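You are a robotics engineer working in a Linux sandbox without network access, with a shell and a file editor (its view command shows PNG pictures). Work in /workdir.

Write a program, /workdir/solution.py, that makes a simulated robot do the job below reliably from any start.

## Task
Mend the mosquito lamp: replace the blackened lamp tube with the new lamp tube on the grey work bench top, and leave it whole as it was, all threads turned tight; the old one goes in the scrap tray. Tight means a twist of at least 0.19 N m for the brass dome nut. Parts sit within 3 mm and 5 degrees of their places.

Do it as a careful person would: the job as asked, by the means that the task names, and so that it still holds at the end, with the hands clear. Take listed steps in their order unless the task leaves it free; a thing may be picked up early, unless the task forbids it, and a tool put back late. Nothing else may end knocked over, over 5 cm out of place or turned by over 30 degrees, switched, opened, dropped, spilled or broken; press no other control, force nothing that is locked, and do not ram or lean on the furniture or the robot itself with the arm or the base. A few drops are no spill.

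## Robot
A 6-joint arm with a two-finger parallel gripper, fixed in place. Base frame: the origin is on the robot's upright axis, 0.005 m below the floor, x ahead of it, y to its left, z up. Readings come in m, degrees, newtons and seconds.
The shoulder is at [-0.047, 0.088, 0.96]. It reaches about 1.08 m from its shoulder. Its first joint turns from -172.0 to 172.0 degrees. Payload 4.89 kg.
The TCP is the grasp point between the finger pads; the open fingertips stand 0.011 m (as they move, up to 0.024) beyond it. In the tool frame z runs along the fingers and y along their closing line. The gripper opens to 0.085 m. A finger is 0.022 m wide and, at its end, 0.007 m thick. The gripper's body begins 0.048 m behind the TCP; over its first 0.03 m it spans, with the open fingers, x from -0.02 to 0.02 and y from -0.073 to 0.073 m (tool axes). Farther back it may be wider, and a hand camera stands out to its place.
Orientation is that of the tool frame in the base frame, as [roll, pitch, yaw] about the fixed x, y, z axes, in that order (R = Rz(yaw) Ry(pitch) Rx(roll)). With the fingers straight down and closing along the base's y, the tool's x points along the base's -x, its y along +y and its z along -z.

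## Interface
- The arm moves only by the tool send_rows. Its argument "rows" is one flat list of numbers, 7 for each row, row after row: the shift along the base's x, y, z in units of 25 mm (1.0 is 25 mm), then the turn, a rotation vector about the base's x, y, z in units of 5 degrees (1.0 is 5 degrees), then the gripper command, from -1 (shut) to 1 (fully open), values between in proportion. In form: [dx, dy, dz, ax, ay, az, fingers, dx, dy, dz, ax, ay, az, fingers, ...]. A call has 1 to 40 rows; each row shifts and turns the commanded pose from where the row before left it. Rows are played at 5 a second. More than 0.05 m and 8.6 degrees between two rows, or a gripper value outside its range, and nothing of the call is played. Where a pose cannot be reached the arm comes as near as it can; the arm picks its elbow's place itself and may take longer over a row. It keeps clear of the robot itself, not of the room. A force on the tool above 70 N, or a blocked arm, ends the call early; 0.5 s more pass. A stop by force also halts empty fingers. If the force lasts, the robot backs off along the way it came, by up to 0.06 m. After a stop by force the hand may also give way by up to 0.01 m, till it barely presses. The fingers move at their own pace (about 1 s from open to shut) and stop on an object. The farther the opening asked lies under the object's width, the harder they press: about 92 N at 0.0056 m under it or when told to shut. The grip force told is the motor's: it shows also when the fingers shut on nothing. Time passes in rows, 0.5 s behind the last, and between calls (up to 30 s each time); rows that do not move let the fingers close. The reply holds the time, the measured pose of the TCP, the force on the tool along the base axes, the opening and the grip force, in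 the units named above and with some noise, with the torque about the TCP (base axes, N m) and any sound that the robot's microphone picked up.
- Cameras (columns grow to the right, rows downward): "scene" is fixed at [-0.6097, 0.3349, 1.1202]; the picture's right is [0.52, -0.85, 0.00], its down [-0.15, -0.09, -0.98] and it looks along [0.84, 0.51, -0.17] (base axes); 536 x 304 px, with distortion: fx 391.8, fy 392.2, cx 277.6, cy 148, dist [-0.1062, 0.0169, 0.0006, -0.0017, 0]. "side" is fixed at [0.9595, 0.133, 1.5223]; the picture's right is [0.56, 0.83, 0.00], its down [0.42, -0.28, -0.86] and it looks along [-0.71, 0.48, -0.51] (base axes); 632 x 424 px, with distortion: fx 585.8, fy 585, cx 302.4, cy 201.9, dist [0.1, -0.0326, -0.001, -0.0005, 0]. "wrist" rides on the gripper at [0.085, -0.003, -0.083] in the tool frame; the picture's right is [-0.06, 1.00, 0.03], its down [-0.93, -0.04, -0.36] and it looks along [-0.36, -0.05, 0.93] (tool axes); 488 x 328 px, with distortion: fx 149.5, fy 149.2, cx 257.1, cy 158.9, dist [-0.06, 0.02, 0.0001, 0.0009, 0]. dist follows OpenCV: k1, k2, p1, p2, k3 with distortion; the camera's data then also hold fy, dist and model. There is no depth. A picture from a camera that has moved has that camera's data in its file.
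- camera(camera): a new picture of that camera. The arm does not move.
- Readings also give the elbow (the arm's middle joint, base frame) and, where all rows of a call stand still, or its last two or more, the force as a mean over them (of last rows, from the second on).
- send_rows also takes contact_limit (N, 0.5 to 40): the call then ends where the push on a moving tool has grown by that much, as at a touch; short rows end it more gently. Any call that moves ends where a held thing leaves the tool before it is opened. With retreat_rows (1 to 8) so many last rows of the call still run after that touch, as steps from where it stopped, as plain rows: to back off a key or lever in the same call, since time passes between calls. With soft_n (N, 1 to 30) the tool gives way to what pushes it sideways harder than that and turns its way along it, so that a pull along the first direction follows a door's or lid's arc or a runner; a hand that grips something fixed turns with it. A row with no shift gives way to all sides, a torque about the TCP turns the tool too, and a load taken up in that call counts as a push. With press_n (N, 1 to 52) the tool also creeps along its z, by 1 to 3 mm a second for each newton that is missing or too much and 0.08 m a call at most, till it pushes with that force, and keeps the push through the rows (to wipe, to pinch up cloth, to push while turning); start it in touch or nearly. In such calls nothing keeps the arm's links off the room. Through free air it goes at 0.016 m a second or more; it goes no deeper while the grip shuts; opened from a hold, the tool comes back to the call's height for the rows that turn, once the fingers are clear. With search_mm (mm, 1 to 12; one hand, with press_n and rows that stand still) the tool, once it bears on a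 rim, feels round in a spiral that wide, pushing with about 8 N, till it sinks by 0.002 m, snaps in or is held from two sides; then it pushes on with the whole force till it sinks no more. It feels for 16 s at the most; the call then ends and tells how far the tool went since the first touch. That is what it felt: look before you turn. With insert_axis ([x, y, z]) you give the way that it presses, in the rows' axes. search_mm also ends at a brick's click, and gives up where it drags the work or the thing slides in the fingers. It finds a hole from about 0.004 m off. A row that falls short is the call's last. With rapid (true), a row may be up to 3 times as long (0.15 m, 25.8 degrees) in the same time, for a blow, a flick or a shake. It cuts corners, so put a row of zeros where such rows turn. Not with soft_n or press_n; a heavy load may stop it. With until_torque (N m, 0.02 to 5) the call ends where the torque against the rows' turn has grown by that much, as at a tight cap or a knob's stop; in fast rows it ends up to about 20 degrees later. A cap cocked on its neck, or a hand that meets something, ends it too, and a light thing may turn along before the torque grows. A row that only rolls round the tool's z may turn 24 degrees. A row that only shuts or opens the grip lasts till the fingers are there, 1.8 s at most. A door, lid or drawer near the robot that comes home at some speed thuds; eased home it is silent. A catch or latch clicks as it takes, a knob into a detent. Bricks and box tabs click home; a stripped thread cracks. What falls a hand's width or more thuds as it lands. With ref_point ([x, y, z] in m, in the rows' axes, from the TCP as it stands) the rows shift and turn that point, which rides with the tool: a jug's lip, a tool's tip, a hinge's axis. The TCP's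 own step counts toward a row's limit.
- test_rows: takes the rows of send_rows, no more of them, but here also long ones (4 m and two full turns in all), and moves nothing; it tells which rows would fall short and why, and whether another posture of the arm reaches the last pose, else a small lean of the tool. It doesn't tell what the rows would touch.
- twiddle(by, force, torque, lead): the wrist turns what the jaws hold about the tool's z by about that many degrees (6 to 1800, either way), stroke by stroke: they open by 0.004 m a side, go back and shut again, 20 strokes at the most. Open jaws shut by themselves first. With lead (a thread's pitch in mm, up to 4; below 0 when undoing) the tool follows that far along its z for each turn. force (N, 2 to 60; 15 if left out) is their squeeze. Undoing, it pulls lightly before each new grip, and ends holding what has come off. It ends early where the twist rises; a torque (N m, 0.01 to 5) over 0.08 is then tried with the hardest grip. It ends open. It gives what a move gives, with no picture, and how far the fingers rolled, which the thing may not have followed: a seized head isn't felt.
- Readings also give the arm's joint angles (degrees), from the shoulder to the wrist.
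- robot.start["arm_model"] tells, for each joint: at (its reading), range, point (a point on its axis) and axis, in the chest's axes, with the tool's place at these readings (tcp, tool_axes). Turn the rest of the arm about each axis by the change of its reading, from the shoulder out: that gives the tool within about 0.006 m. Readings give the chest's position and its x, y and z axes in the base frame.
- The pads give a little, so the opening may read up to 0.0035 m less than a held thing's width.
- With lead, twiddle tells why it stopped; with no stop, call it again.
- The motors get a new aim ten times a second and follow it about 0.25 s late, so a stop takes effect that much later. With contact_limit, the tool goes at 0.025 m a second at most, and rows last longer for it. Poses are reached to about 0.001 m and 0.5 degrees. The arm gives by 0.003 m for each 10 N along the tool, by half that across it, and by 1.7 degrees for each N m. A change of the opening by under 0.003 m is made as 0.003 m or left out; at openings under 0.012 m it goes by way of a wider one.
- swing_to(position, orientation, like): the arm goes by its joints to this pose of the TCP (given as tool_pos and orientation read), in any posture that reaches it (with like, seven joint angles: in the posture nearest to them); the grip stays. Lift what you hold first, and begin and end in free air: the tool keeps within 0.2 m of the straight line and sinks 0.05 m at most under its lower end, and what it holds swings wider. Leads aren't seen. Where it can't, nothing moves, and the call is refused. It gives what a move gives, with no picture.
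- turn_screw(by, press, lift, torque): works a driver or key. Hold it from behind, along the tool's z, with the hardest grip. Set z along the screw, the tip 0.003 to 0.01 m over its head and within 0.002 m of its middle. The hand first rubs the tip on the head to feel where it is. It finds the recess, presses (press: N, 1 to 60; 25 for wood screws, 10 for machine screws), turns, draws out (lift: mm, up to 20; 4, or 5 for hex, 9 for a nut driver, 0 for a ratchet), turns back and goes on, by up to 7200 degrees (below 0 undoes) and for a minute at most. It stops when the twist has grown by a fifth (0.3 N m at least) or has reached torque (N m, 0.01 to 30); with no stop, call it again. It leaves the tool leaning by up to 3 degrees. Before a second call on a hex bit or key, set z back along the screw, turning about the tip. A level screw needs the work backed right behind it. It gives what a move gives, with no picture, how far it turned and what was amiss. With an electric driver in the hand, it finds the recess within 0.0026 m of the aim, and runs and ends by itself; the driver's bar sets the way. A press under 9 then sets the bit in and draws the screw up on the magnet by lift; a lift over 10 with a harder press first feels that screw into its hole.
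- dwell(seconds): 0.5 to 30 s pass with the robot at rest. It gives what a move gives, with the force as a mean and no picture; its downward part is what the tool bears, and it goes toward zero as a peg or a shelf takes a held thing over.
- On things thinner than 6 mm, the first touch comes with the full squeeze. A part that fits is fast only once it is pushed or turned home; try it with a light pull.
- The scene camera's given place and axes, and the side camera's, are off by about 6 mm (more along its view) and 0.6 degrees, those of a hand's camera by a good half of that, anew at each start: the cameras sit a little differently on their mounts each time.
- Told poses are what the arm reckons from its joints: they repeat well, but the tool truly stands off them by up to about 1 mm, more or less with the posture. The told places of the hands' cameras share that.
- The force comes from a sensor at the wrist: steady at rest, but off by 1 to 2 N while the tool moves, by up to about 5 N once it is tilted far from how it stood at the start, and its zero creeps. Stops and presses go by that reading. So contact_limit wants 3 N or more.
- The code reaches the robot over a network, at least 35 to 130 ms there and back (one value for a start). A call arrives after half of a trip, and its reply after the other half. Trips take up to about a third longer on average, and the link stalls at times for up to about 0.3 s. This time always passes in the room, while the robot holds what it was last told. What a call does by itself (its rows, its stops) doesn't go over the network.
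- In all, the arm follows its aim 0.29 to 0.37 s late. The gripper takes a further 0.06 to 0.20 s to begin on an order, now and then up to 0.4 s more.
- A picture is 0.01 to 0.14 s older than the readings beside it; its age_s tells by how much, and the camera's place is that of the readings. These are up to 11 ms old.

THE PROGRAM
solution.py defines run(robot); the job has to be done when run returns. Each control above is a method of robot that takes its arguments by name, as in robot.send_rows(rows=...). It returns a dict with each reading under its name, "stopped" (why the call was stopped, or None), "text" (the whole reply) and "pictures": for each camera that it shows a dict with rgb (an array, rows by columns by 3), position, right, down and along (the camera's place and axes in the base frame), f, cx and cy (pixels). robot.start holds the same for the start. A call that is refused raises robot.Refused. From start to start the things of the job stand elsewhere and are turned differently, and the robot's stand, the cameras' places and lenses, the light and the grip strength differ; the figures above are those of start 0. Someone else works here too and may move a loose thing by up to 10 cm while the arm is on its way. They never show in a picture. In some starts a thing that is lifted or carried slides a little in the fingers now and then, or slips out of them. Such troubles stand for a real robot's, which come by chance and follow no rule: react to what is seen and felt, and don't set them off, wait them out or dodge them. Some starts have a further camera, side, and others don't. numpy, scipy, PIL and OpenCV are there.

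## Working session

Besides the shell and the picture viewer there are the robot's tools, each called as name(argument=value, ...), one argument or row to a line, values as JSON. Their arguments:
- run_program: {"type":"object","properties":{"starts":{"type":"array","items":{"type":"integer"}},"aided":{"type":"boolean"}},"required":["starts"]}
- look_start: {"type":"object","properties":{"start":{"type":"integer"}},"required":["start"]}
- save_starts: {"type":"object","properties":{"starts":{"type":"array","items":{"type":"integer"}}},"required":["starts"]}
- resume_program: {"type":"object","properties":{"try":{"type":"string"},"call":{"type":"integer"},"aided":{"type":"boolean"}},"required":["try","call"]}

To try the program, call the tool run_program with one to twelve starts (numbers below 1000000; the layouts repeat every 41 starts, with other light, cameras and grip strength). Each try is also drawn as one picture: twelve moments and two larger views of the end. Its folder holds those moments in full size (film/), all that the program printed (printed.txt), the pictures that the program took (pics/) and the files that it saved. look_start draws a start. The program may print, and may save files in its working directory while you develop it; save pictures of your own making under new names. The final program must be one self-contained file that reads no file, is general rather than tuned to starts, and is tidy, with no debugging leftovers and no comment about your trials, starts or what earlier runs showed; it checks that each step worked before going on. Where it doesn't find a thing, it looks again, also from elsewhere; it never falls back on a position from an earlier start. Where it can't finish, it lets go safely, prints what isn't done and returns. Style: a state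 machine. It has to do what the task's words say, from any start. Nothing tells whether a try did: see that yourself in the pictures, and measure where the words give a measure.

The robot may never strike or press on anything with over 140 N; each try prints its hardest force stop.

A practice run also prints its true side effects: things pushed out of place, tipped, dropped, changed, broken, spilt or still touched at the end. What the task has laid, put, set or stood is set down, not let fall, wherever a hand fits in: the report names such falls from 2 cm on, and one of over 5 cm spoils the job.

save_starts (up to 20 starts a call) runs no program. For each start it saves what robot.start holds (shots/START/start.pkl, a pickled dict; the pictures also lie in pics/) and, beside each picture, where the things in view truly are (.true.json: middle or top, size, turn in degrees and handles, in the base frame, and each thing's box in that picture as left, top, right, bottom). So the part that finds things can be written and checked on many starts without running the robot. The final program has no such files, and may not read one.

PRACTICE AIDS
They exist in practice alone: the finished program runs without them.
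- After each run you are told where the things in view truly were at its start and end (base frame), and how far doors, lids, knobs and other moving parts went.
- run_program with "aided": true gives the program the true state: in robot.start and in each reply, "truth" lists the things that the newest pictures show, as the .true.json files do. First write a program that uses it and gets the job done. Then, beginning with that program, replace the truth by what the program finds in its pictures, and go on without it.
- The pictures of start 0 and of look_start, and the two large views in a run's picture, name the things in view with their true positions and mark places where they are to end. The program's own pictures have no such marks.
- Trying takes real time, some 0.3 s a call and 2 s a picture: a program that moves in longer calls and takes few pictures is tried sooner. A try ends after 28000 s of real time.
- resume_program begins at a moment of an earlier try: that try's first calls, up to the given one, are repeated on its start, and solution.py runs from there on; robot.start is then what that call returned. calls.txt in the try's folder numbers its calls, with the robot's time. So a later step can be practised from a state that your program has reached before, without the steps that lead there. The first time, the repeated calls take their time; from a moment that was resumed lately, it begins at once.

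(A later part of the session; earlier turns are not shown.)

```bash
cd /workdir && cat src/c_shapes.py src/d_things.py src/e_view.py
```

```text
# ---------------------------------------------------------------- shapes

class Solid:
    """A convex piece of a thing, with points strewn along its edges."""

    def __init__(self, corners, spacing=0.003):
        self.corners = np.array(corners, float)
        hull = ConvexHull(self.corners)
        self.planes = np.unique(hull.equations.round(7), axis=0)
        self.middle = self.corners.mean(axis=0)
        self.radius = np.linalg.norm(self.corners - self.middle, axis=1).max()
        rows = []
        for face, neighbours in enumerate(hull.neighbors):
            for corner, other in enumerate(neighbours):
                normals = hull.equations[[face, other], :3]
                if other > face and normals[0] @ normals[1] < 0.9999:
                    first, last = self.corners[np.delete(hull.simplices[face], corner)]
                    length = np.linalg.norm(last - first)
                    count = max(1, round(length / spacing))
                    rows += [[*(first + (k + 0.5) / count * (last - first)), *((last - first) / count),
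                              *normals.ravel()] for k in range(count)]
        self.points, self.steps, self.left, self.right = np.hsplit(np.array(rows), 4)
        self.sharp = np.sum(self.left * self.right, axis=1) < 0.4

    def edges(self, eye):
        """Points, directions and weights of the outline and the creases that face an eye."""
        sight = eye - self.points
        left, right = np.sum(sight * self.left, axis=1) > 0, np.sum(sight * self.right, axis=1) > 0
        weight = (left != right) + 0.4 * (left & right & self.sharp)
        return self.points[weight > 0], self.steps[weight > 0], weight[weight > 0]

    def distance(self, points):
        return (points @ self.planes[:, :3].T + self.planes[:, 3]).max(axis=1)

    def hides(self, eye, points, margin):
        """Which of the points lie behind this solid when it is grown by a margin."""
        sight = points - eye
        near = np.linalg.norm(np.cross(unit(sight), self.middle - eye), axis=1) < self.radius + 2 * abs(margin)
        height = self.planes[:, :3] @ eye + self.planes[:, 3] - margin
        slope = sight[near] @ self.planes[:, :3].T + 1e-12
        crossing = -height / slope
        enter = np.where(slope < 0, crossing, 0).max(axis=1, initial=0)
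        near[near] = enter < np.where(slope > 0, crossing, 1).min(axis=1, initial=1)
        return near


def block(x, y, z):
    return Solid([(a, b, c) for a in x for b in y for c in z])


def either(half):
    return -half, half


def lathe(profile, x=0.0, y=0.0, sides=20):
    """A round solid from its (radius, height) pairs."""
    return Solid([radius * heading(angle) + (x, y, z) for radius, z in profile
                  for angle in np.linspace(0, 360, sides, endpoint=False)])


def slab(half_x, half_y, rounding, profile):
    """A solid with rounded corners from its (inset, height) pairs."""
    return Solid([(rounding - inset) * heading(angle) * (a, b, 0) + (a * (half_x - rounding), b * (half_y - rounding), z)
                  for inset, z in profile for a in (-1, 1) for b in (-1, 1) for angle in (0, 30, 60, 90)])


def walls(half_x, half_y, thickness, heights):
    signs = [(1, 1), (-1, 1), (-1, -1), (1, -1), (1, 1)]
    return [Solid([(a * (half_x - inset), b * (half_y - inset), z)
                   for a, b in signs[k:k + 2] for inset in (0, thickness) for z in heights]) for k in range(4)]


def fingertip(gap):
    """How far the fingertips stand beyond the TCP at an opening."""
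    return float(np.interp(gap, [0.0, 0.027, 0.045, 0.055, 0.07, 0.085], [0.024, 0.0236, 0.0217, 0.02, 0.0163, 0.011]))


@lru_cache
def gripper(gap):
    """The gripper's convex pieces in the tool frame."""
    tip, pad = fingertip(gap), gap / 2
    knuckle = tip - 0.038
    finger = [(0.011, pad, tip), (0.011, pad + 0.007, tip), (0.011, pad, knuckle), (0.011, pad + 0.016, knuckle)]
    links = [(0.014, pad, knuckle), (0.014, pad + 0.016, knuckle), (0.02, pad, tip - 0.05),
             (0.014, pad + 0.032, tip - 0.055), (0.02, 0.006, -0.085), (0.014, 0.05 + pad / 3, -0.085)]
    palm = [(0.02, 0.03, -0.048), (0.036, 0.04, -0.078), (0.036, 0.04, -0.15)]
    return ([Solid([(a * x, side * y, z) for x, y, z in piece for a in (-1, 1)], spacing=1.0)
             for piece in (finger, links) for side in (-1, 1)]
            + [Solid([(a * x, b * y, z) for x, y, z in palm for a in (-1, 1) for b in (-1, 1)], spacing=1.0)])


# The lamp's proportions (m); the size of the one at hand is found from the pictures.
BASE_TOP, SOCKET_TOP, SOCKET_X, ROD_TOP = 0.0195, 0.033, 0.0223, 0.1593
CAGE_HEIGHT, CAGE_HALF = 0.1095, (0.043, 0.0264)
ROOF_SEAT, ROOF_HALF, PLATE, BOSS_TOP, BOSS_WIDTH = 0.1232, (0.0565, 0.0285), (0.0058, 0.0098), 0.0233, 0.0312
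NUT_SEAT, NUT_HEIGHT, NUT_WIDTH, THREAD, LEAD = 0.147, 0.0205, 0.0267, 0.006, 0.001
TUBE_LENGTH, TUBE_WIDTH, TUBE_THICKNESS, FOOT_HALF, FOOT_TOP = 0.096, 0.0247, 0.0117, (0.008, 0.0155), 0.024
TRAY_HALF, TRAY_RIM, TRAY_FLOOR = (0.065, 0.0445), 0.0285, 0.004

BASE = [slab(0.0705, 0.049, 0.005, [(0.002, 0.0), (0.0, 0.003), (0.0, BASE_TOP - 0.003), (0.002, BASE_TOP)]),
        block(either(0.038), either(0.022), (BASE_TOP, SOCKET_TOP)),
        lathe([(0.0025, SOCKET_TOP), (0.0025, ROD_TOP)], sides=10)]
CAGE = walls(*CAGE_HALF, 0.0035, (0.0, CAGE_HEIGHT))
ROOF = [block(either(ROOF_HALF[0]), either(ROOF_HALF[1]), PLATE),
        lathe([(BOSS_WIDTH / 2, PLATE[1]), (BOSS_WIDTH / 2, BOSS_TOP)]),
        *(block((side * 0.0445, side * ROOF_HALF[0]), either(ROOF_HALF[1]), (0.0, PLATE[0])) for side in (-1, 1))]
NUT = [lathe([(NUT_WIDTH / 2, 0.0), (NUT_WIDTH / 2, 0.0145), (0.0105, 0.018), (0.004, NUT_HEIGHT)])]
GLASS = [(TUBE_THICKNESS / 2, FOOT_TOP), (TUBE_THICKNESS / 2, TUBE_LENGTH - 0.0052),
         (0.005, TUBE_LENGTH - 0.0025), (0.002, TUBE_LENGTH)]
TUBE = [block(either(FOOT_HALF[0]), either(FOOT_HALF[1]), (0.0, FOOT_TOP)),
        *(lathe(GLASS, y=side * (TUBE_WIDTH - TUBE_THICKNESS) / 2, sides=14) for side in (-1, 1))]
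TRAY = [slab(*TRAY_HALF, 0.01, [(0.002, 0.0), (0.0, TRAY_RIM)])]
WRIST_AND_CAMERA = [lathe([(0.05, -0.15), (0.05, -0.3)], sides=8), block((0.03, 0.115), either(0.03), (-0.135, -0.07))]


@dataclass
class Grip:
    """A way to take a thing from above: the width between the pads, the fingertips' height, the tool's yaws."""
    width: float
    tips: float
    yaws: tuple


NUT_GRIP = Grip(NUT_WIDTH, 0.003, tuple(range(0, 360, 30)))
ROOF_GRIP = Grip(BOSS_WIDTH, PLATE[1] + 0.002, (90, 270))
CAGE_GRIP = Grip(2 * CAGE_HALF[1], CAGE_HEIGHT - 0.028, (0, 180))
TUBE_GRIP = Grip(TUBE_WIDTH, TUBE_LENGTH - 0.024, (0, 180))
TUBE_PINCH = Grip(TUBE_THICKNESS, TUBE_LENGTH - 0.024, (90, 270))


@dataclass(eq=False)
class Thing:
    name: str
    solids: list
    colour: str = None
    pose: Pose = None
    size: np.ndarray = field(default_factory=lambda: np.ones(3))

    def to_world(self, points):
        return self.pose.apply(np.asarray(points) * self.size)

    def to_own(self, points):
        return self.pose.inverse().apply(points) / self.size

    def distance(self, points):
        own = self.to_own(points)
        return np.min([solid.distance(own) for solid in self.solids], axis=0)

    def hides(self, eye, points, margin):
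        eye, points = self.to_own(eye), self.to_own(points)
        return np.any([solid.hides(eye, points, margin) for solid in self.solids], axis=0)

    def at(self, pose):
        return replace(self, pose=pose)

    @property
    def corners(self):
        return self.to_world(np.vstack([solid.corners for solid in self.solids]))

    @property
    def outline(self):
        return self.to_world(np.vstack([solid.points for solid in self.solids]))

    @property
    def middle(self):
        corners = np.vstack([solid.corners for solid in self.solids])
        return self.to_world((corners.min(axis=0) + corners.max(axis=0)) / 2)


# ---------------------------------------------------------------- pictures

def sample(image, pixels):
    """Values of an image at pixel positions of any shape."""
    spots = np.asarray(pixels, np.float32).reshape(-1, 2)
    padded = np.resize(spots, (len(spots) // 1024 + 1, 1024, 2))
    values = cv2.remap(image, padded, None, cv2.INTER_LINEAR, borderMode=cv2.BORDER_REPLICATE)
    return values.reshape((-1,) + image.shape[2:])[:len(spots)].reshape(pixels.shape[:-1] + image.shape[2:])


def ramp(values, low, high):
    return np.clip((values - low) / (high - low), 0, 1).astype(np.float32)


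def blur(image, sigma):
    return cv2.GaussianBlur(image, (0, 0), sigma)


@dataclass
class Calibration:
    """What is learnt about the hand camera: how it sits off its told place, and how it shows grey."""
    mount: np.ndarray = field(default_factory=lambda: np.zeros(6))
    grey: np.ndarray = field(default_factory=lambda: np.ones(3))


class View:
    """A picture of the hand camera."""

    def __init__(self, picture, tool, gap, calibration):
        self.rgb = picture["rgb"].astype(np.float32)
        axes = np.column_stack([picture["right"], picture["down"], picture["along"]])
        self.told = Pose(np.array(picture["position"]), Rotation.from_matrix(axes).as_matrix())
        self.focal = np.array([picture["f"], picture.get("fy", picture["f"])])
        self.centre = np.array([picture["cx"], picture["cy"]])
        self.distortion = picture.get("dist", np.zeros(5))
        self.calibration = calibration
        self.hand = Thing("hand", gripper(round(gap, 3)), pose=tool)
        self.clear = self._clear_of_hand()

    @property
    def camera(self):
        mount = self.calibration.mount
        return self.told @ Pose(mount[:3], turn(mount[3:]))

    def pixels(self, points):
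        local = self.camera.inverse().apply(points)
        x, y = np.moveaxis(local[..., :2] / np.maximum(local[..., 2:], 1e-3), -1, 0)
        k1, k2, p1, p2, k3 = self.distortion
        r2 = np.minimum(x * x + y * y, 3.5)
        gain = 1 + r2 * (k1 + r2 * (k2 + r2 * k3)) + 2 * np.clip(p1 * y + p2 * x, -0.02, 0.02)
        return np.stack([x * gain + p2 * r2, y * gain + p1 * r2], axis=-1) * self.focal + self.centre

    def _clear_of_hand(self):
        clear = np.zeros(self.rgb.shape[:2], np.float32)
        clear[1:-1, 1:-1] = 1
        for solid in self.hand.solids:
            outline = cv2.convexHull(self.pixels(self.hand.to_world(solid.corners)).round().astype(np.int32))
            cv2.fillConvexPoly(clear, outline, 0)
        return cv2.erode(clear, np.ones((7, 7)))

    def shows(self, pixels):
        return sample(self.clear, pixels) > 0.99

    def tints(self, sigma):
        """Redness and blueness against the bench's grey, and the brightness."""
        rgb = blur(self.rgb, sigma) / self.calibration.grey.astype(np.float32) + 12
        return np.log(rgb[..., 0] / rgb[..., 1]), np.log(rgb[..., 2] / rgb[..., 1]), rgb.mean(axis=2)

    def roughness(self):
        shade = np.log(self.rgb.mean(axis=2) + 40)
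        return blur(np.abs(blur(shade, 0.9) - blur(shade, 1.8)), 1.0)

    def colour(self, name):
        """How much each pixel looks like a colour, from 0 to 1."""
        red, blue, bright = self.tints(0.8)
        hue, depth = np.degrees(np.arctan2(blue, red)), np.hypot(red, blue)
        if name.endswith("violet"):
            unclipped = ramp(self.rgb[..., 1], 252, 240)
            like = ramp(blue, 0.035, 0.08) * ramp(depth, 0.4, 0.28) * ramp(red, -0.1, -0.04) * unclipped
        elif name.endswith("green"):
            like = ramp(abs(wrap(hue + 135)), 35, 22) * ramp(depth, 0.05, 0.13)
        elif name == "brass":
            like = ramp(abs(wrap(hue + 65)), 40, 25) * ramp(depth, 0.08, 0.18) * ramp(depth, 1.1, 0.8)
        else:
            like = ramp(abs(wrap(hue + 15)), 35, 25) * ramp(red, 0.22, 0.45)
        return np.maximum(like, ramp(bright, 65, 40)) if name.startswith("black") else like

    def bare(self):
        """The pixels that show the bare bench top."""
        red, blue, bright = self.tints(1.2)
        clipped = blur(self.rgb, 1.2).max(axis=2) > 245
        off = np.hypot(red, 0.6 * (blue + 0.02 * ramp(bright, 180, 80)))
        plain = (off < 0.04 + 0.04 * clipped) & (self.roughness() < 0.008) & (bright > 30) & (self.clear > 0)
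        labels, count = ndimage.label(ndimage.binary_opening(plain, iterations=2))
        areas = np.bincount(labels.ravel())
        greys = np.bincount(labels[off < 0.018], minlength=count + 1)
        keep = (areas > 150) & (greys > 0.3 * areas) & (np.arange(count + 1) > 0)
        return ndimage.binary_dilation(keep[labels], iterations=2).astype(np.float32)


def bench_grey(views, spots):
    """The commonest colour of the smooth, bright places among some spots at about bench height."""
    found = []
    for view in views:
        pixels = view.pixels(spots)
        rgb = sample(blur(view.rgb, 1.5), pixels)
        smooth = view.shows(pixels) & (sample(view.roughness(), pixels) < 0.005)
        found.append(rgb[smooth & (rgb.min(axis=1) > 90) & (rgb.max(axis=1) < 248)])
    shades = np.vstack(found + [np.ones((1, 3))])
    shades = shades[::len(shades) // 1500 + 1]
    shades /= shades.mean(axis=1, keepdims=True)
    alike = np.linalg.norm(shades[:, None] - shades, axis=2) < 0.012
    return shades[alike[np.argmax(alike.sum(axis=1))]].mean(axis=0)
```

```bash
cd /workdir && cat src/f_fit.py src/g_search.py
```

```text
# ---------------------------------------------------------------- fitting outlines to pictures

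def hidden(points, view, things):
    """Which of the points a view can't show because of the things."""
    eye = view.camera.p
    points = points + 0.003 * unit(eye - points)
    return np.any([np.zeros(len(points), bool)] + [thing.hides(eye, points, 0.001) for thing in things], axis=0)


class Edges:
    """A thing's edges that a view should show, each matched to the picture's nearest clear edge."""

    def __init__(self, thing, view, others, search):
        eye = view.camera.p
        points, steps, weight = map(np.concatenate, zip(*(solid.edges(thing.to_own(eye)) for solid in thing.solids)))
        world = thing.to_world(points)
        pixels = view.pixels(world)
        keep = view.shows(pixels) & ~thing.hides(eye, world, -0.0002) & ~hidden(world, view, others)
        self.view, self.points, pixels = view, points[keep], pixels[keep]
        along = view.pixels(thing.to_world(self.points + steps[keep])) - pixels
        self.length = weight[keep] * np.minimum(np.linalg.norm(along, axis=1), 6)
        along = unit(along)
        self.normal = along[:, ::-1] * (1, -1)

        offsets = np.arange(-search - 1.5, search + 1.6, 0.5)
        line = pixels[:, None] + offsets[:, None] * self.normal[:, None]
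        profile = np.mean([sample(view.rgb, line + k * along[:, None]) for k in (-1, 0, 1)], axis=0)
        slope = (profile[:, 2:] - profile[:, :-2]) / (profile.mean(axis=1, keepdims=True) + 60)
        shade = slope.mean(axis=2, keepdims=True)
        strength = np.sqrt(shade[..., 0] ** 2 + 3 * np.sum((slope - shade) ** 2, axis=2))
        strength = ndimage.convolve1d(strength, [0.25, 0.5, 0.25], axis=1, mode="nearest")
        before, here, after = strength[:, :-2], strength[:, 1:-1], strength[:, 2:]
        shift = offsets[2:-2] + 0.25 * (after - before) / np.maximum(2 * here - before - after, 1e-6)
        clarity = (here > before) * (here >= after) * here ** 2 / (here ** 2 + 0.04 ** 2)
        best = np.arange(len(pixels)), np.argmax(clarity * here ** 0.3 * np.exp(-(shift / search) ** 2), axis=1)
        self.shift, self.clarity = np.clip(shift[best], -search, search), clarity[best]
        self.target = np.sum(pixels * self.normal, axis=1) + self.shift

    def misses(self, thing):
        return self.target - np.sum(self.view.pixels(thing.to_world(self.points)) * self.normal, axis=1)


def agreement(thing, views, others=()):
    """The share of a thing's edges that the pictures bear out."""
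    found = [Edges(thing, view, others, 2.0) for view in views]
    borne = sum(np.sum(e.length * e.clarity * np.exp(-(e.shift / 1.2) ** 2)) for e in found)
    return float(borne / (20 + sum(e.length.sum() for e in found)))


def likeness(thing, views, others=()):
    """The share of a thing's face in the pictures that has its colour."""
    inner = thing.to_world(np.vstack([0.25 * solid.middle + 0.75 * solid.points for solid in thing.solids]))
    values = []
    for view in views:
        pixels = view.pixels(inner)
        shown = view.shows(pixels) & ~hidden(inner, view, others)
        values += list(sample(view.colour(thing.colour), pixels)[shown])
    return float(np.sum(values) / (len(values) + 5))


def leeway(shift=0.01, lift=0.0, tilt=0.0, yaw=20.0, size=0.0, stretch=0.0):
    """How far each of a thing's nine figures may be off before a fit."""
    return np.array([shift, shift, lift, tilt, tilt, yaw, size, stretch, stretch])


def fit(thing, views, doubt, others=(), searches=(6, 4, 3, 2, 2), frame=None, calibrate=False):
    """A copy of the thing, moved along and about a frame's axes onto its edges in the pictures.

    With calibrate, the camera's mount is corrected at the same time."""
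    calibration, frame = views[0].calibration, frame or upright(thing.middle, 0)
    doubt = np.concatenate([doubt, np.repeat([0.004, 0.5], 3) * calibrate])
    state = np.concatenate([np.zeros(9), calibration.mount])
    free = np.flatnonzero(doubt)

    def place(values):
        calibration.mount = values[9:].copy()
        return replace(thing, pose=thing.pose.turned(frame.R @ values[3:6], frame.p).shifted(frame.R @ values[:3]),
                       size=thing.size * (1 + values[6] + np.array([values[7], values[8], 0.0])))

    def misses(values, found):
        placed = place(values)
        return np.concatenate([edges.misses(placed) for edges in found])

    for search in searches:
        found = [Edges(place(state), view, others, search) for view in views]
        trust = np.concatenate([edges.length * edges.clarity for edges in found]) / search ** 2
        miss = misses(state, found)
        slopes = np.column_stack([(miss - misses(state + 0.01 * np.diag(doubt)[k], found)) / 0.01 for k in free])
        step = np.zeros(len(free))
        for softness in (1.0, 0.6, 0.4, 0.3):
            weight = trust / (1 + ((miss - slopes @ step) / (softness * search)) ** 2) ** 2
            step = np.linalg.solve(slopes.T * weight @ slopes + np.eye(len(free)),
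                                   slopes.T * weight @ miss - state[free] / doubt[free])
        state[free] += step * doubt[free]
    return place(state)


CREDIBLE = 0.42


def credit(thing, views, others=()):
    """How well the pictures bear a thing out by its edges and its colour, from 0 to 1."""
    return agreement(thing, views, others) * min(1.0, 0.5 + 2 * likeness(thing, views, others))


# ---------------------------------------------------------------- searching the bench

def lattice(centre, radius, height, step):
    """A block of points that stands on a spot, as an array of shape (nx, ny, nz, 3)."""
    across = np.arange(-round(radius / step), round(radius / step) + 1) * step
    return centre + np.stack(np.meshgrid(across, across, np.arange(0, height + step / 2, step), indexing="ij"), axis=-1)


def resting(thing, spot, yaw, roll=(0, 0, 0)):
    """A copy of the thing that rests on a spot, upright or rolled onto another side."""
    rolled = replace(thing, pose=Pose(np.zeros(3), turn(yaw * UP) @ turn(roll)))
    return replace(thing, pose=rolled.pose.shifted(spot - flat(rolled.middle) - rolled.corners[:, 2].min() * UP))


def guesses(thing, views, centre, radius, rolls=((0, 0, 0),), others=(), count=4):
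    """The likeliest places of a thing near a spot on the bench, judged by its colour in all views."""
    corners = np.vstack([resting(thing, np.zeros(3), 0, roll).corners for roll in rolls])
    extent, height = np.hypot(*corners.T[:2]).max() + 0.02, corners[:, 2].max()
    step = 0.008 if extent > 0.075 else 0.004
    points = lattice(centre, radius + extent, height, step)
    votes, voters = np.zeros(points.shape[:3], np.float32), np.full(points.shape[:3], 0.5, np.float32)
    for view in views:
        pixels = view.pixels(points)
        shown = view.shows(pixels)
        votes += shown * sample(view.colour(thing.colour), pixels)
        voters += shown
    votes = (votes / voters) ** 2
    for other in others:
        likely = votes > 0.05
        votes[likely] *= other.distance(points[likely]) > 0.004

    offsets = lattice(np.zeros(3), extent, height, step)
    rim, width = len(offsets) // 2, len(points) - len(offsets) + 1

    def mean_vote(chosen):
        cells = np.random.default_rng(0).permutation(np.argwhere(chosen.reshape(offsets.shape[:3])))[:150]
        return sum(votes[i:i + width, j:j + width, k] for i, j, k in cells) / len(cells)

    ways = [(yaw, roll) for roll in rolls for yaw in range(0, 360 if any(roll) else 180, 15)]
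    scores = []
    for way in ways:
        distance = resting(thing, np.zeros(3), *way).distance(offsets.reshape(-1, 3))
        scores.append(mean_vote(distance < step / 4) - mean_vote((distance > 0.007) & (distance < 0.018)))
    best, way = np.max(scores, axis=0), np.argmax(scores, axis=0)
    peaks = np.argwhere((best == ndimage.maximum_filter(best, 7)) & (best > 0.05))
    peaks = sorted(map(tuple, peaks), key=lambda peak: -best[peak])[:count]
    return [(float(best[i, j]), resting(thing, points[i + rim, j + rim, 0], *ways[way[i, j]])) for i, j in peaks]


def convex_cover(mask):
    cover = np.zeros(mask.shape, np.uint8)
    cv2.fillConvexPoly(cover, cv2.convexHull(np.argwhere(mask)[:, ::-1].astype(np.int32)), 1)
    return cover > 0


def level_distance(spots, points):
    return cKDTree(points[:, :2]).query(spots[..., :2])[0]


class Bench:
    """The room on the bench: a place is free where a view has looked through it at the bare top."""

    STEP = 0.008

    def __init__(self, views, centre, known):
        points = lattice(centre, 0.52, 0.264, self.STEP)
        spots = points[:, :, 0]
        masks, votes, voters = [], np.zeros(spots.shape[:2]), np.zeros(spots.shape[:2])
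        for view in views:
            pixels = view.pixels(spots)
            masks.append(view.bare())
            votes += sample(masks[-1], pixels)
            voters += view.shows(pixels) & ~hidden(spots.reshape(-1, 3), view, known).reshape(votes.shape)
        labels, _ = ndimage.label(ndimage.binary_opening((votes > 1.5) & (votes > 0.45 * voters), np.ones((3, 3))))
        bare = np.isin(labels, labels[level_distance(spots, centre[None]) < 0.14]) & (labels > 0)
        if not bare.any():
            raise Trouble("the bench top is not to be seen")

        free, near_bare = np.zeros(points.shape[:3], np.float32), ndimage.binary_dilation(bare).astype(np.float32)
        for view, mask in zip(views, masks):
            eye = view.camera.p
            ends = eye + (points - eye) * (eye[2] - centre[2]) / np.maximum(eye[2] - points[..., 2:], 0.001)
            free += sample(mask, view.pixels(points)) * sample(np.pad(near_bare, 1), self._cells(ends, spots) + 1)
        taken = np.logical_and.accumulate(free < 0.7, axis=2)

        outward = unit(flat(centre))
        behind = sample(np.pad(near_bare, 1), self._cells(spots - 0.25 * outward, spots) + 1) > 0.5
        unknown = level_distance(spots, np.vstack([thing.outline for thing in known])) > 0.02
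        unknown = ~ndimage.binary_fill_holes(~unknown)
        taken &= (convex_cover(bare | behind) & ~self._rim(bare, behind) & unknown)[..., None]
        self.clutter = points[taken & ~ndimage.binary_erosion(taken)]
        self.spots = spots[bare]
        self.margins = ndimage.distance_transform_edt(np.pad(bare, 1))[1:-1, 1:-1][bare] * self.STEP

    def _cells(self, points, spots):
        return (points - spots[0, 0])[..., 1::-1] / self.STEP

    @staticmethod
    def _rim(bare, behind):
        return ~ndimage.binary_erosion(convex_cover(bare | behind), iterations=3)


def sootiness(view, base, socket):
    """By how much (as a logarithm) the glass of the tube in a socket is darker low down than in its middle."""
    def brightness(low, high):
        spots = [socket + (0, y, z) for y in either(0.0065) for z in np.linspace(low, high, 6)]
        return np.log(np.median(sample(view.rgb, view.pixels(base.to_world(spots)))) + 15)
    return brightness(0.052, 0.066) - brightness(0.026, 0.038)
```

```bash
cd /workdir && cat src/h_scene.py src/i_hand.py
```

```text
# ---------------------------------------------------------------- keeping track of the things

BENCH_HEIGHT = 0.74     # where the search for the bench top begins
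HEADROOM = 0.195        # over the bench top, clear of the whole lamp
OVERVIEW = 0.32         # over the bench top, clear of the leaflet


class Scene:
    """Where the things are, and the looking that keeps this up to date."""

    def __init__(self, arm):
        self.arm = arm
        self.calibration = Calibration()
        self.base = Thing("lamp base", BASE, "green")
        self.cage = Thing("cage", CAGE, "black or green")
        self.roof = Thing("roof", ROOF, "green")
        self.nut = Thing("dome nut", NUT, "brass")
        self.new_tube = Thing("new tube", TUBE, "violet")
        self.old_tube = Thing("blackened tube", TUBE, "black or violet")
        self.sound_tube = Thing("sound tube", TUBE, "violet")
        self.tray = Thing("scrap tray", TRAY, "red")
        self.parts = [self.base, self.cage, self.roof, self.nut, self.new_tube, self.old_tube, self.sound_tube]
        self.seats = {self.base: 0 * UP, self.cage: BASE_TOP * UP, self.roof: ROOF_SEAT * UP, self.nut: NUT_SEAT * UP}
        self.mounted = set(self.seats)
        self.level = BENCH_HEIGHT
        self.bench = None

    @property
    def scale(self):
        return self.base.size[0]

    @property
    def lamp(self):
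        """The base and all that is mounted on it, as one thing."""
        solids = [Solid(solid.corners + self.seats[part])
                  for part in self.parts if part in self.mounted for solid in part.solids]
        return replace(self.base, name="lamp", solids=solids)

    def seat(self, part):
        return Pose(self.base.to_world(self.seats[part]), self.base.pose.R)

    def place_lamp(self, pose, size=None):
        self.base.pose = pose
        for part in self.parts:
            part.size = part.size if size is None else size
        for part in self.mounted:
            part.pose = self.seat(part)

    def others(self, *but):
        return [thing for thing in self.parts + [self.tray] if thing.pose is not None and thing not in but]

    def under(self, position):
        return flat(position) + self.level * UP

    def look(self):
        picture = self.arm.robot.camera(camera="wrist")["pictures"]["wrist"]
        return View(picture, self.arm.pose, self.arm.gap, self.calibration)

    def look_from(self, spot, height, turned=0.0, back=0.0):
        """A view with the empty hand over a spot, or some way back from it toward the camera's side."""
        arm = self.arm
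        yaw = arm.facing_out(spot) + turned
        pose = arm.reach.pulled_in(downward(self.under(spot) + height * UP + back * heading(yaw), yaw))
        top = max(pose.p[2], arm.aim.p[2])
        arm.opening = arm.FULL_GAP
        if arm.move(arm.aim.at_height(top), pose.at_height(top), pose, rest=2):
            raise Trouble("the arm was stopped on its way to a look")
        return self.look()

    def close_views(self, spot, turns=(-50, 50), back=0.0):
        turns = sorted(turns, reverse=self.arm.reach.posture(self.arm.pose)[1] < 0)
        return [self.look_from(spot, HEADROOM + 0.012, turned, back) for turned in turns]

    def wide_views(self, spot, spread):
        out = unit(flat(spot - self.arm.reach.shoulder))
        steps = ((-0.6, 0), (-0.5, 1), (0.6, 1), (0.7, 0), (0.6, -1), (-0.5, -1))
        return [self.look_from(spot + spread * (ahead * out + aside * np.cross(UP, out)), OVERVIEW)
                for ahead, aside in steps]

    def subject(self, thing):
        """A thing as it is looked for, and the things that may hide it; the base is sought with all that is on it."""
        return (self.lamp, self.others(*self.mounted)) if thing is self.base else (thing, self.others(thing))

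    def recognise(self, thing, views, spot, radius):
        """The thing as the views show it within a radius of a spot, or None."""
        shape, others = self.subject(thing)
        starts = [guess for _, guess in guesses(shape, views, self.under(spot), radius, others=others, count=3)]
        if thing.pose is not None:
            starts.append(shape)
        if thing.solids is TUBE:
            starts = [start.at(start.pose.turned(yaw * UP, start.middle)) for start in starts for yaw in (0, 60, 120)]
        if thing in self.seats and thing is not self.base:
            starts.append(shape.at(self.seat(thing)))
        doubt = leeway(stretch=0.08 * (thing is self.tray), yaw=20.0 * (thing is not self.nut))
        fits = [fit(start, views, doubt, others) for start in starts]
        scores = [credit(found, views, others) for found in fits]
        return fits[np.argmax(scores)] if max(scores, default=0) > CREDIBLE else None

    def adopt(self, thing, found):
        """Takes over a sighting. The things look the same when turned half round, so the nearer way round is kept."""
        pose = found.pose
        if thing.pose is not None and pose.R[:, 0] @ thing.pose.R[:, 0] < 0:
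            pose = pose @ upright(0 * UP, 180)
        if thing is self.base:
            self.place_lamp(pose)
            return
        thing.pose, thing.size = pose, found.size
        self.mounted.discard(thing)
        if thing in self.seats and np.linalg.norm(pose.p - self.seat(thing).p) < 0.004:
            self.mounted.add(thing)

    def locate(self, thing):
        """Looks at a thing from close by; if it isn't where it was, searches ever more widely for it."""
        spot, spreads = thing.middle, [0.1, 0.22]
        for _ in range(5):
            found = self.recognise(thing, self.close_views(spot), spot, 0.13)
            if found and span(found.middle - spot) < 0.03:
                self.adopt(thing, found)
                return
            while not found and spreads:
                spread = spreads.pop(0)
                found = self.recognise(thing, self.wide_views(spot, spread), spot, 1.8 * spread)
            if not found:
                break
            self.adopt(thing, found)
            spot = thing.middle
        raise Trouble(f"the {thing.name} is not to be found")

    def confirm(self, thing, view, within=0.003):
        """Checks in a view that a thing is where it is believed to be, and gives its pose as seen there."""
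        shape, others = self.subject(thing)
        found = fit(shape, [view], leeway(shift=0.003, yaw=4.0 * (thing is not self.nut)), others, searches=(4, 3, 2, 2))
        if span(found.middle - shape.middle) > within or credit(found, [view], others) < 0.7 * CREDIBLE:
            raise Trouble(f"the {shape.name} is not where it was")
        return found.pose

    def clearance(self, pose, opening, *but):
        """The least distance from the hand at a pose to the things around it."""
        hand = Thing("hand", gripper(round(opening, 3)) + WRIST_AND_CAMERA, pose=pose)
        points = np.vstack([self.bench.clutter] + [thing.outline for thing in self.others(*but)])
        points = points[np.linalg.norm(points - pose.apply(-0.1 * UP), axis=1) < 0.22]
        return hand.distance(points).min(initial=1.0) if hand.corners[:, 2].min() > self.level else -1.0

    def comfort(self, pose, opening, *but):
        """A mark for a hand pose: room around the hand counts most, then a wrist in mid range."""
        return min(self.clearance(pose, opening, *but), 0.03) - 0.00005 * abs(self.arm.reach.posture(pose)[1])

    def free_spots(self, thing):
        """Places on the bench to stand a thing on with a mark for each, the best first."""
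        spots, shoulder = self.bench.spots, self.arm.reach.shoulder
        corners = thing.at(upright(0 * UP, 0)).corners
        margin = np.minimum(self.bench.margins, level_distance(spots, np.vstack([t.outline for t in self.others(thing)])))
        for other in self.others(thing):
            margin[other.distance(spots + 0.008 * UP) < 0] = 0
        margin -= np.hypot(*corners.T[:2]).max()
        marks = np.minimum(margin, 0.04) - 0.1 * level_distance(spots, self.base.pose.p[None])
        marks -= 0.3 * np.maximum(abs(level_distance(spots, shoulder[None]) - 0.69) - 0.15, 0)
        marks -= 0.3 * np.maximum(0.08 + corners[:, 2].max() - level_distance(spots, self.tray.pose.p[None]), 0)
        marks[margin < 0.008] = -np.inf
        chosen = []
        while len(chosen) < 10 and np.isfinite(marks.max()):
            chosen.append((marks.max(), spots[np.argmax(marks)]))
            marks[level_distance(spots, chosen[-1][1][None]) < 0.03] = -np.inf
        return chosen


# ---------------------------------------------------------------- handling

SQUEEZE = 0.004         # how far the opening is set under a held thing's width
LEEWAY = 0.016          # how far the opening is set over the width of a thing to be taken
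PAD_MIDDLE = 0.009      # from the fingertips to the middle of the grip
FEELING = {"step": 0.001, "contact_limit": 3}
WARY = {"step": 0.005, "contact_limit": 6}

# Tries at a seat, as (along the pads in mm, across them in mm, yaw in degrees).
PROBES = [(0, 0, 0), (1, 0, 0), (-1, 0, 0), (0, 1, 0), (0, -1, 0), (0, 0, 3), (0, 0, -3), (2, 0, 0), (-2, 0, 0),
          (1, 1, 0), (-1, 1, 0), (-1, -1, 0), (1, -1, 0), (3, 0, 0), (-3, 0, 0), (0, 2, 0), (0, -2, 0)]


def best(options, complaint):
    """The choice with the highest mark among (mark, choice) pairs."""
    if not options:
        raise Trouble(complaint)
    return max(options, key=lambda option: option[0])[1]


def grip_pose(thing, grip, yaw, pitch=0.0):
    pads = downward(thing.to_world((grip.tips + PAD_MIDDLE) * UP), thing.pose.yaw + yaw, pitch)
    return pads.shifted((PAD_MIDDLE - fingertip(grip.width)) * pads.R[:, 2])


class Hand:
    """Takes things, carries them and puts them down."""

    def __init__(self, arm, scene):
        self.arm, self.scene = arm, scene
        self.held = None
        self.hold = None

    def tool_for(self, pose):
        """The tool pose that puts the held thing at a pose."""
        return pose @ self.hold.inverse()

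    def _holding(self, thing, pose):
        self.held, self.hold = thing, self.arm.pose.inverse() @ pose
        self.arm.pivot = self.hold.p
        thing.pose = pose

    def check_grip(self):
        if self.held:
            self.held.pose = self.arm.pose @ self.hold
            if self.arm.squeeze < 3:
                raise Trouble(f"the {self.held.name} slipped out")

    def move(self, *goals, **options):
        """A move that is to meet nothing."""
        stopped = self.arm.move(*goals, **options)
        self.check_grip()
        if stopped:
            raise Trouble(f"the arm was {stopped}")

    def touch(self, depth):
        """Feels downward. Returns whether something was met."""
        stopped = self.arm.nudge(-depth * UP, **FEELING)
        self.check_grip()
        return bool(stopped)

    def raised(self, pose, height=HEADROOM):
        """The pose, raised till the fingers and what they hold are at least so high over the bench."""
        low = pose.apply(fingertip(self.arm.opening) * UP)[2]
        if self.held:
            low = min(low, self.held.at(pose @ self.hold).corners[:, 2].min())
        return pose.shifted(max(0.0, self.scene.level + height - low) * UP)

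    def go_over(self, pose):
        self.move(self.raised(self.arm.aim), self.raised(pose), step=0.02 if self.held else 0.03, rest=2)

    def grips(self, thing, grip, pitches=(0,), goals=()):
        """Marked tool poses for taking a thing such that, if goals are given, it can be put at one of them."""
        allows = self.arm.reach.allows
        poses = [(pitch, grip_pose(thing, grip, yaw, pitch)) for yaw in grip.yaws for pitch in pitches]
        return [(self.scene.comfort(pose, grip.width + LEEWAY, thing) - 0.0003 * abs(pitch), (grip, pose))
                for pitch, pose in poses
                if allows(pose) and (not goals or any(allows(goal @ thing.pose.inverse() @ pose) for goal in goals))]

    def close_on(self, thing, width):
        """Shuts the fingers on a thing, which thereby comes to lie midway between them."""
        self.arm.fingers(width - SQUEEZE)
        if self.arm.squeeze < 6 or abs(self.arm.gap - width) > 0.003:
            raise Trouble(f"the fingers did not find the {thing.name}")
        across = unit(flat(self.arm.pose.R[:, 1]))
        pads = self.arm.pose.apply((fingertip(width) - PAD_MIDDLE) * UP)
        return thing.pose.shifted(across * (across @ (pads - thing.pose.p)))

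    def take(self, thing, grips):
        arm, scene = self.arm, self.scene
        grip, pose = best(grips, f"the {thing.name} is out of reach")
        width = grip.width * scene.scale
        arm.opening = width + LEEWAY
        self.go_over(pose)
        self.move(self.raised(pose, thing.corners[:, 2].max() - scene.level + 0.02), rest=1, **WARY)
        view = scene.look()
        if thing in scene.mounted:
            scene.confirm(scene.base, view)
        else:
            seen = scene.confirm(thing, view)
            pose, thing.pose = seen @ thing.pose.inverse() @ pose, seen
        self.move(pose, step=0.002, contact_limit=4)
        arm.settle(pose)
        self.lift(thing, self.close_on(thing, width))

    def lift(self, thing, pose):
        self._holding(thing, pose)
        self.scene.mounted.discard(thing)
        self.move(self.arm.aim.shifted(0.035 * UP), step=0.003, contact_limit=8)

    def study(self):
        """Looks at the held thing, and takes it into account if it has slid in the fingers."""
        view, thing = self.scene.look(), self.held
        others = self.scene.others(thing)
        pads = self.arm.pose @ upright((fingertip(self.arm.gap) - PAD_MIDDLE) * UP, 0)
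        doubt = np.array([0.003, 0.0005, 0.004, 1.0, 4.0, 4.0 * (thing is not self.scene.nut), 0, 0, 0])
        starts = [thing.at(thing.pose.shifted(-sag * UP)) for sag in (0.0, 0.006, 0.012)]
        fits = [fit(start, [view], doubt, others, searches=(8, 6, 4, 3, 2, 2), frame=pads) for start in starts]
        fits.append(fit(thing, [view], doubt / 10, others, searches=(2, 2), frame=pads))
        scores = [agreement(found, [view], others) for found in fits]
        if max(scores) > scores[-1] + 0.1:
            self._holding(thing, fits[np.argmax(scores)].pose)
        return view

    def let_go(self):
        """Opens the fingers and draws the hand up."""
        arm = self.arm
        self.held, arm.pivot = None, np.zeros(3)
        if arm.force[2] > 2:
            arm.nudge(arm.GIVE[2] * (arm.force[2] - 1) * UP)
        arm.fingers(arm.gap + LEEWAY)
        back = arm.aim.shifted(-0.035 * arm.aim.R[:, 2])
        arm.move(back, self.raised(back), step=0.015, rest=2)

    def set_down(self):
        """Stands the held thing on a free place of the bench."""
        arm, scene, thing = self.arm, self.scene, self.held
        options = []
        for mark, spot in scene.free_spots(thing):
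            for yaw in range(0, 360, 30):
                tool = self.tool_for(upright(spot, yaw))
                if arm.reach.allows(tool) and arm.reach.allows(downward(spot + 0.14 * UP, tool.yaw)):
                    options.append((mark + scene.comfort(tool, arm.gap + LEEWAY, thing), upright(spot, yaw)))
        goal = best(options, f"there is no room for the {thing.name}")
        self.go_over(self.tool_for(goal))
        self.study()
        self.move(self.tool_for(goal).shifted(0.02 * UP), **WARY)
        if not self.touch(0.035):
            raise Trouble(f"the {thing.name} did not come to rest on the bench")
        thing.pose = upright(scene.under(thing.pose.p), thing.pose.yaw)
        self.let_go()
        thing.pose = scene.confirm(thing, scene.look(), within=0.006)

    def mount(self, goals, depth):
        """Lowers the held part into a seat that is so deep, feeling round for it where the part doesn't go in."""
        arm, scene, part = self.arm, self.scene, self.held
        goal = best([(mark, goal) for mark, goal in goals if arm.reach.allows(self.tool_for(goal))],
                    f"the seat of the {part.name} is out of reach")
        self.go_over(self.tool_for(goal))
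        scene.confirm(scene.base, self.study())
        self.move(self.tool_for(goal).shifted((depth + 0.015) * UP), rest=1, **WARY)
        self.study()
        for along, across, yaw in PROBES:
            shift = flat(arm.pose.R @ (along, across, 0)) / 1000 + (depth + 0.003) * UP
            arm.settle(self.tool_for(goal.turned(yaw * UP, goal.p).shifted(shift)))
            if self.touch(depth + 0.01) and part.pose.p[2] - goal.p[2] < 0.0028:
                break
            self.move(arm.aim.shifted((goal.p[2] + depth + 0.003 - part.pose.p[2]) * UP), step=0.005)
        else:
            raise Trouble(f"the {part.name} did not go into its seat")
        part.pose = goal
        scene.mounted.add(part)
        self.let_go()
        scene.confirm(part, scene.look())

    def laying_path(self, along, side):
        """Tool poses that tip the held tube over its foot into the tray while it swivels between the pads."""
        tray, scale = self.scene.tray, self.scene.scale
        floor = tray.pose.p + TRAY_FLOOR * UP
        pads = (fingertip(self.arm.gap) - PAD_MIDDLE) * UP
        lever, half = self.hold.inverse().apply(pads)[2], TUBE_LENGTH * scale / 2
        path = []
        for tilt in np.arange(25.0, 91.0, 2.5):
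            edge = floor + np.interp(tilt, (25, 50, 72), (0.015 - half, 0.018 - half, -half)) * along
            axis = np.sin(np.radians(tilt)) * along + np.cos(np.radians(tilt)) * UP
            spot = edge + lever * axis + FOOT_HALF[0] * np.cross(axis, np.cross(UP, along))
            pose = downward(spot, bearing(side * along), -side * np.interp(tilt, (25, 70), (25, 0)))
            if spot[2] > floor[2] + PAD_MIDDLE + 0.003:
                path.append(pose.shifted(-pose.R @ pads))
        return path

    def lay_in_tray(self):
        arm, scene, tube = self.arm, self.scene, self.held
        pads = (fingertip(arm.gap) - PAD_MIDDLE) * UP
        options = []
        for along in (scene.tray.pose.R[:, 0], -scene.tray.pose.R[:, 0]):
            for side in (1, -1):
                path = self.laying_path(along, side)
                slack, roll = np.transpose([arm.reach.posture(pose) for pose in path])
                if abs(roll).max() < arm.reach.roll_limit - 20:
                    room = min(scene.comfort(pose, arm.gap, tube, scene.tray) for pose in path[::4] + path[-1:])
                    options.append((room + min(slack.min() - 0.02, 0), (along, side)))
        along, side = best(options, "the scrap tray is out of reach")
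        self.go_over(self.laying_path(along, side)[0])
        scene.confirm(scene.tray, self.study(), within=0.004)
        path = self.laying_path(along, side)
        self.move(path[0].shifted(0.015 * UP), **WARY)
        if not self.touch(0.03) or arm.pose.p[2] > path[0].p[2] + 0.012:
            raise Trouble("the blackened tube did not reach the floor of the tray")
        self.hold = self.hold.shifted((arm.pose.p[2] - path[0].p[2]) / -path[0].R[2, 2] * UP)
        arm.pivot = pads
        arm.move(*self.laying_path(along, side), contact_limit=20)
        tube.pose = resting(tube, scene.tray.pose.p + TRAY_FLOOR * UP, bearing(along), (0, 90, 0)).pose
        self.let_go()
```

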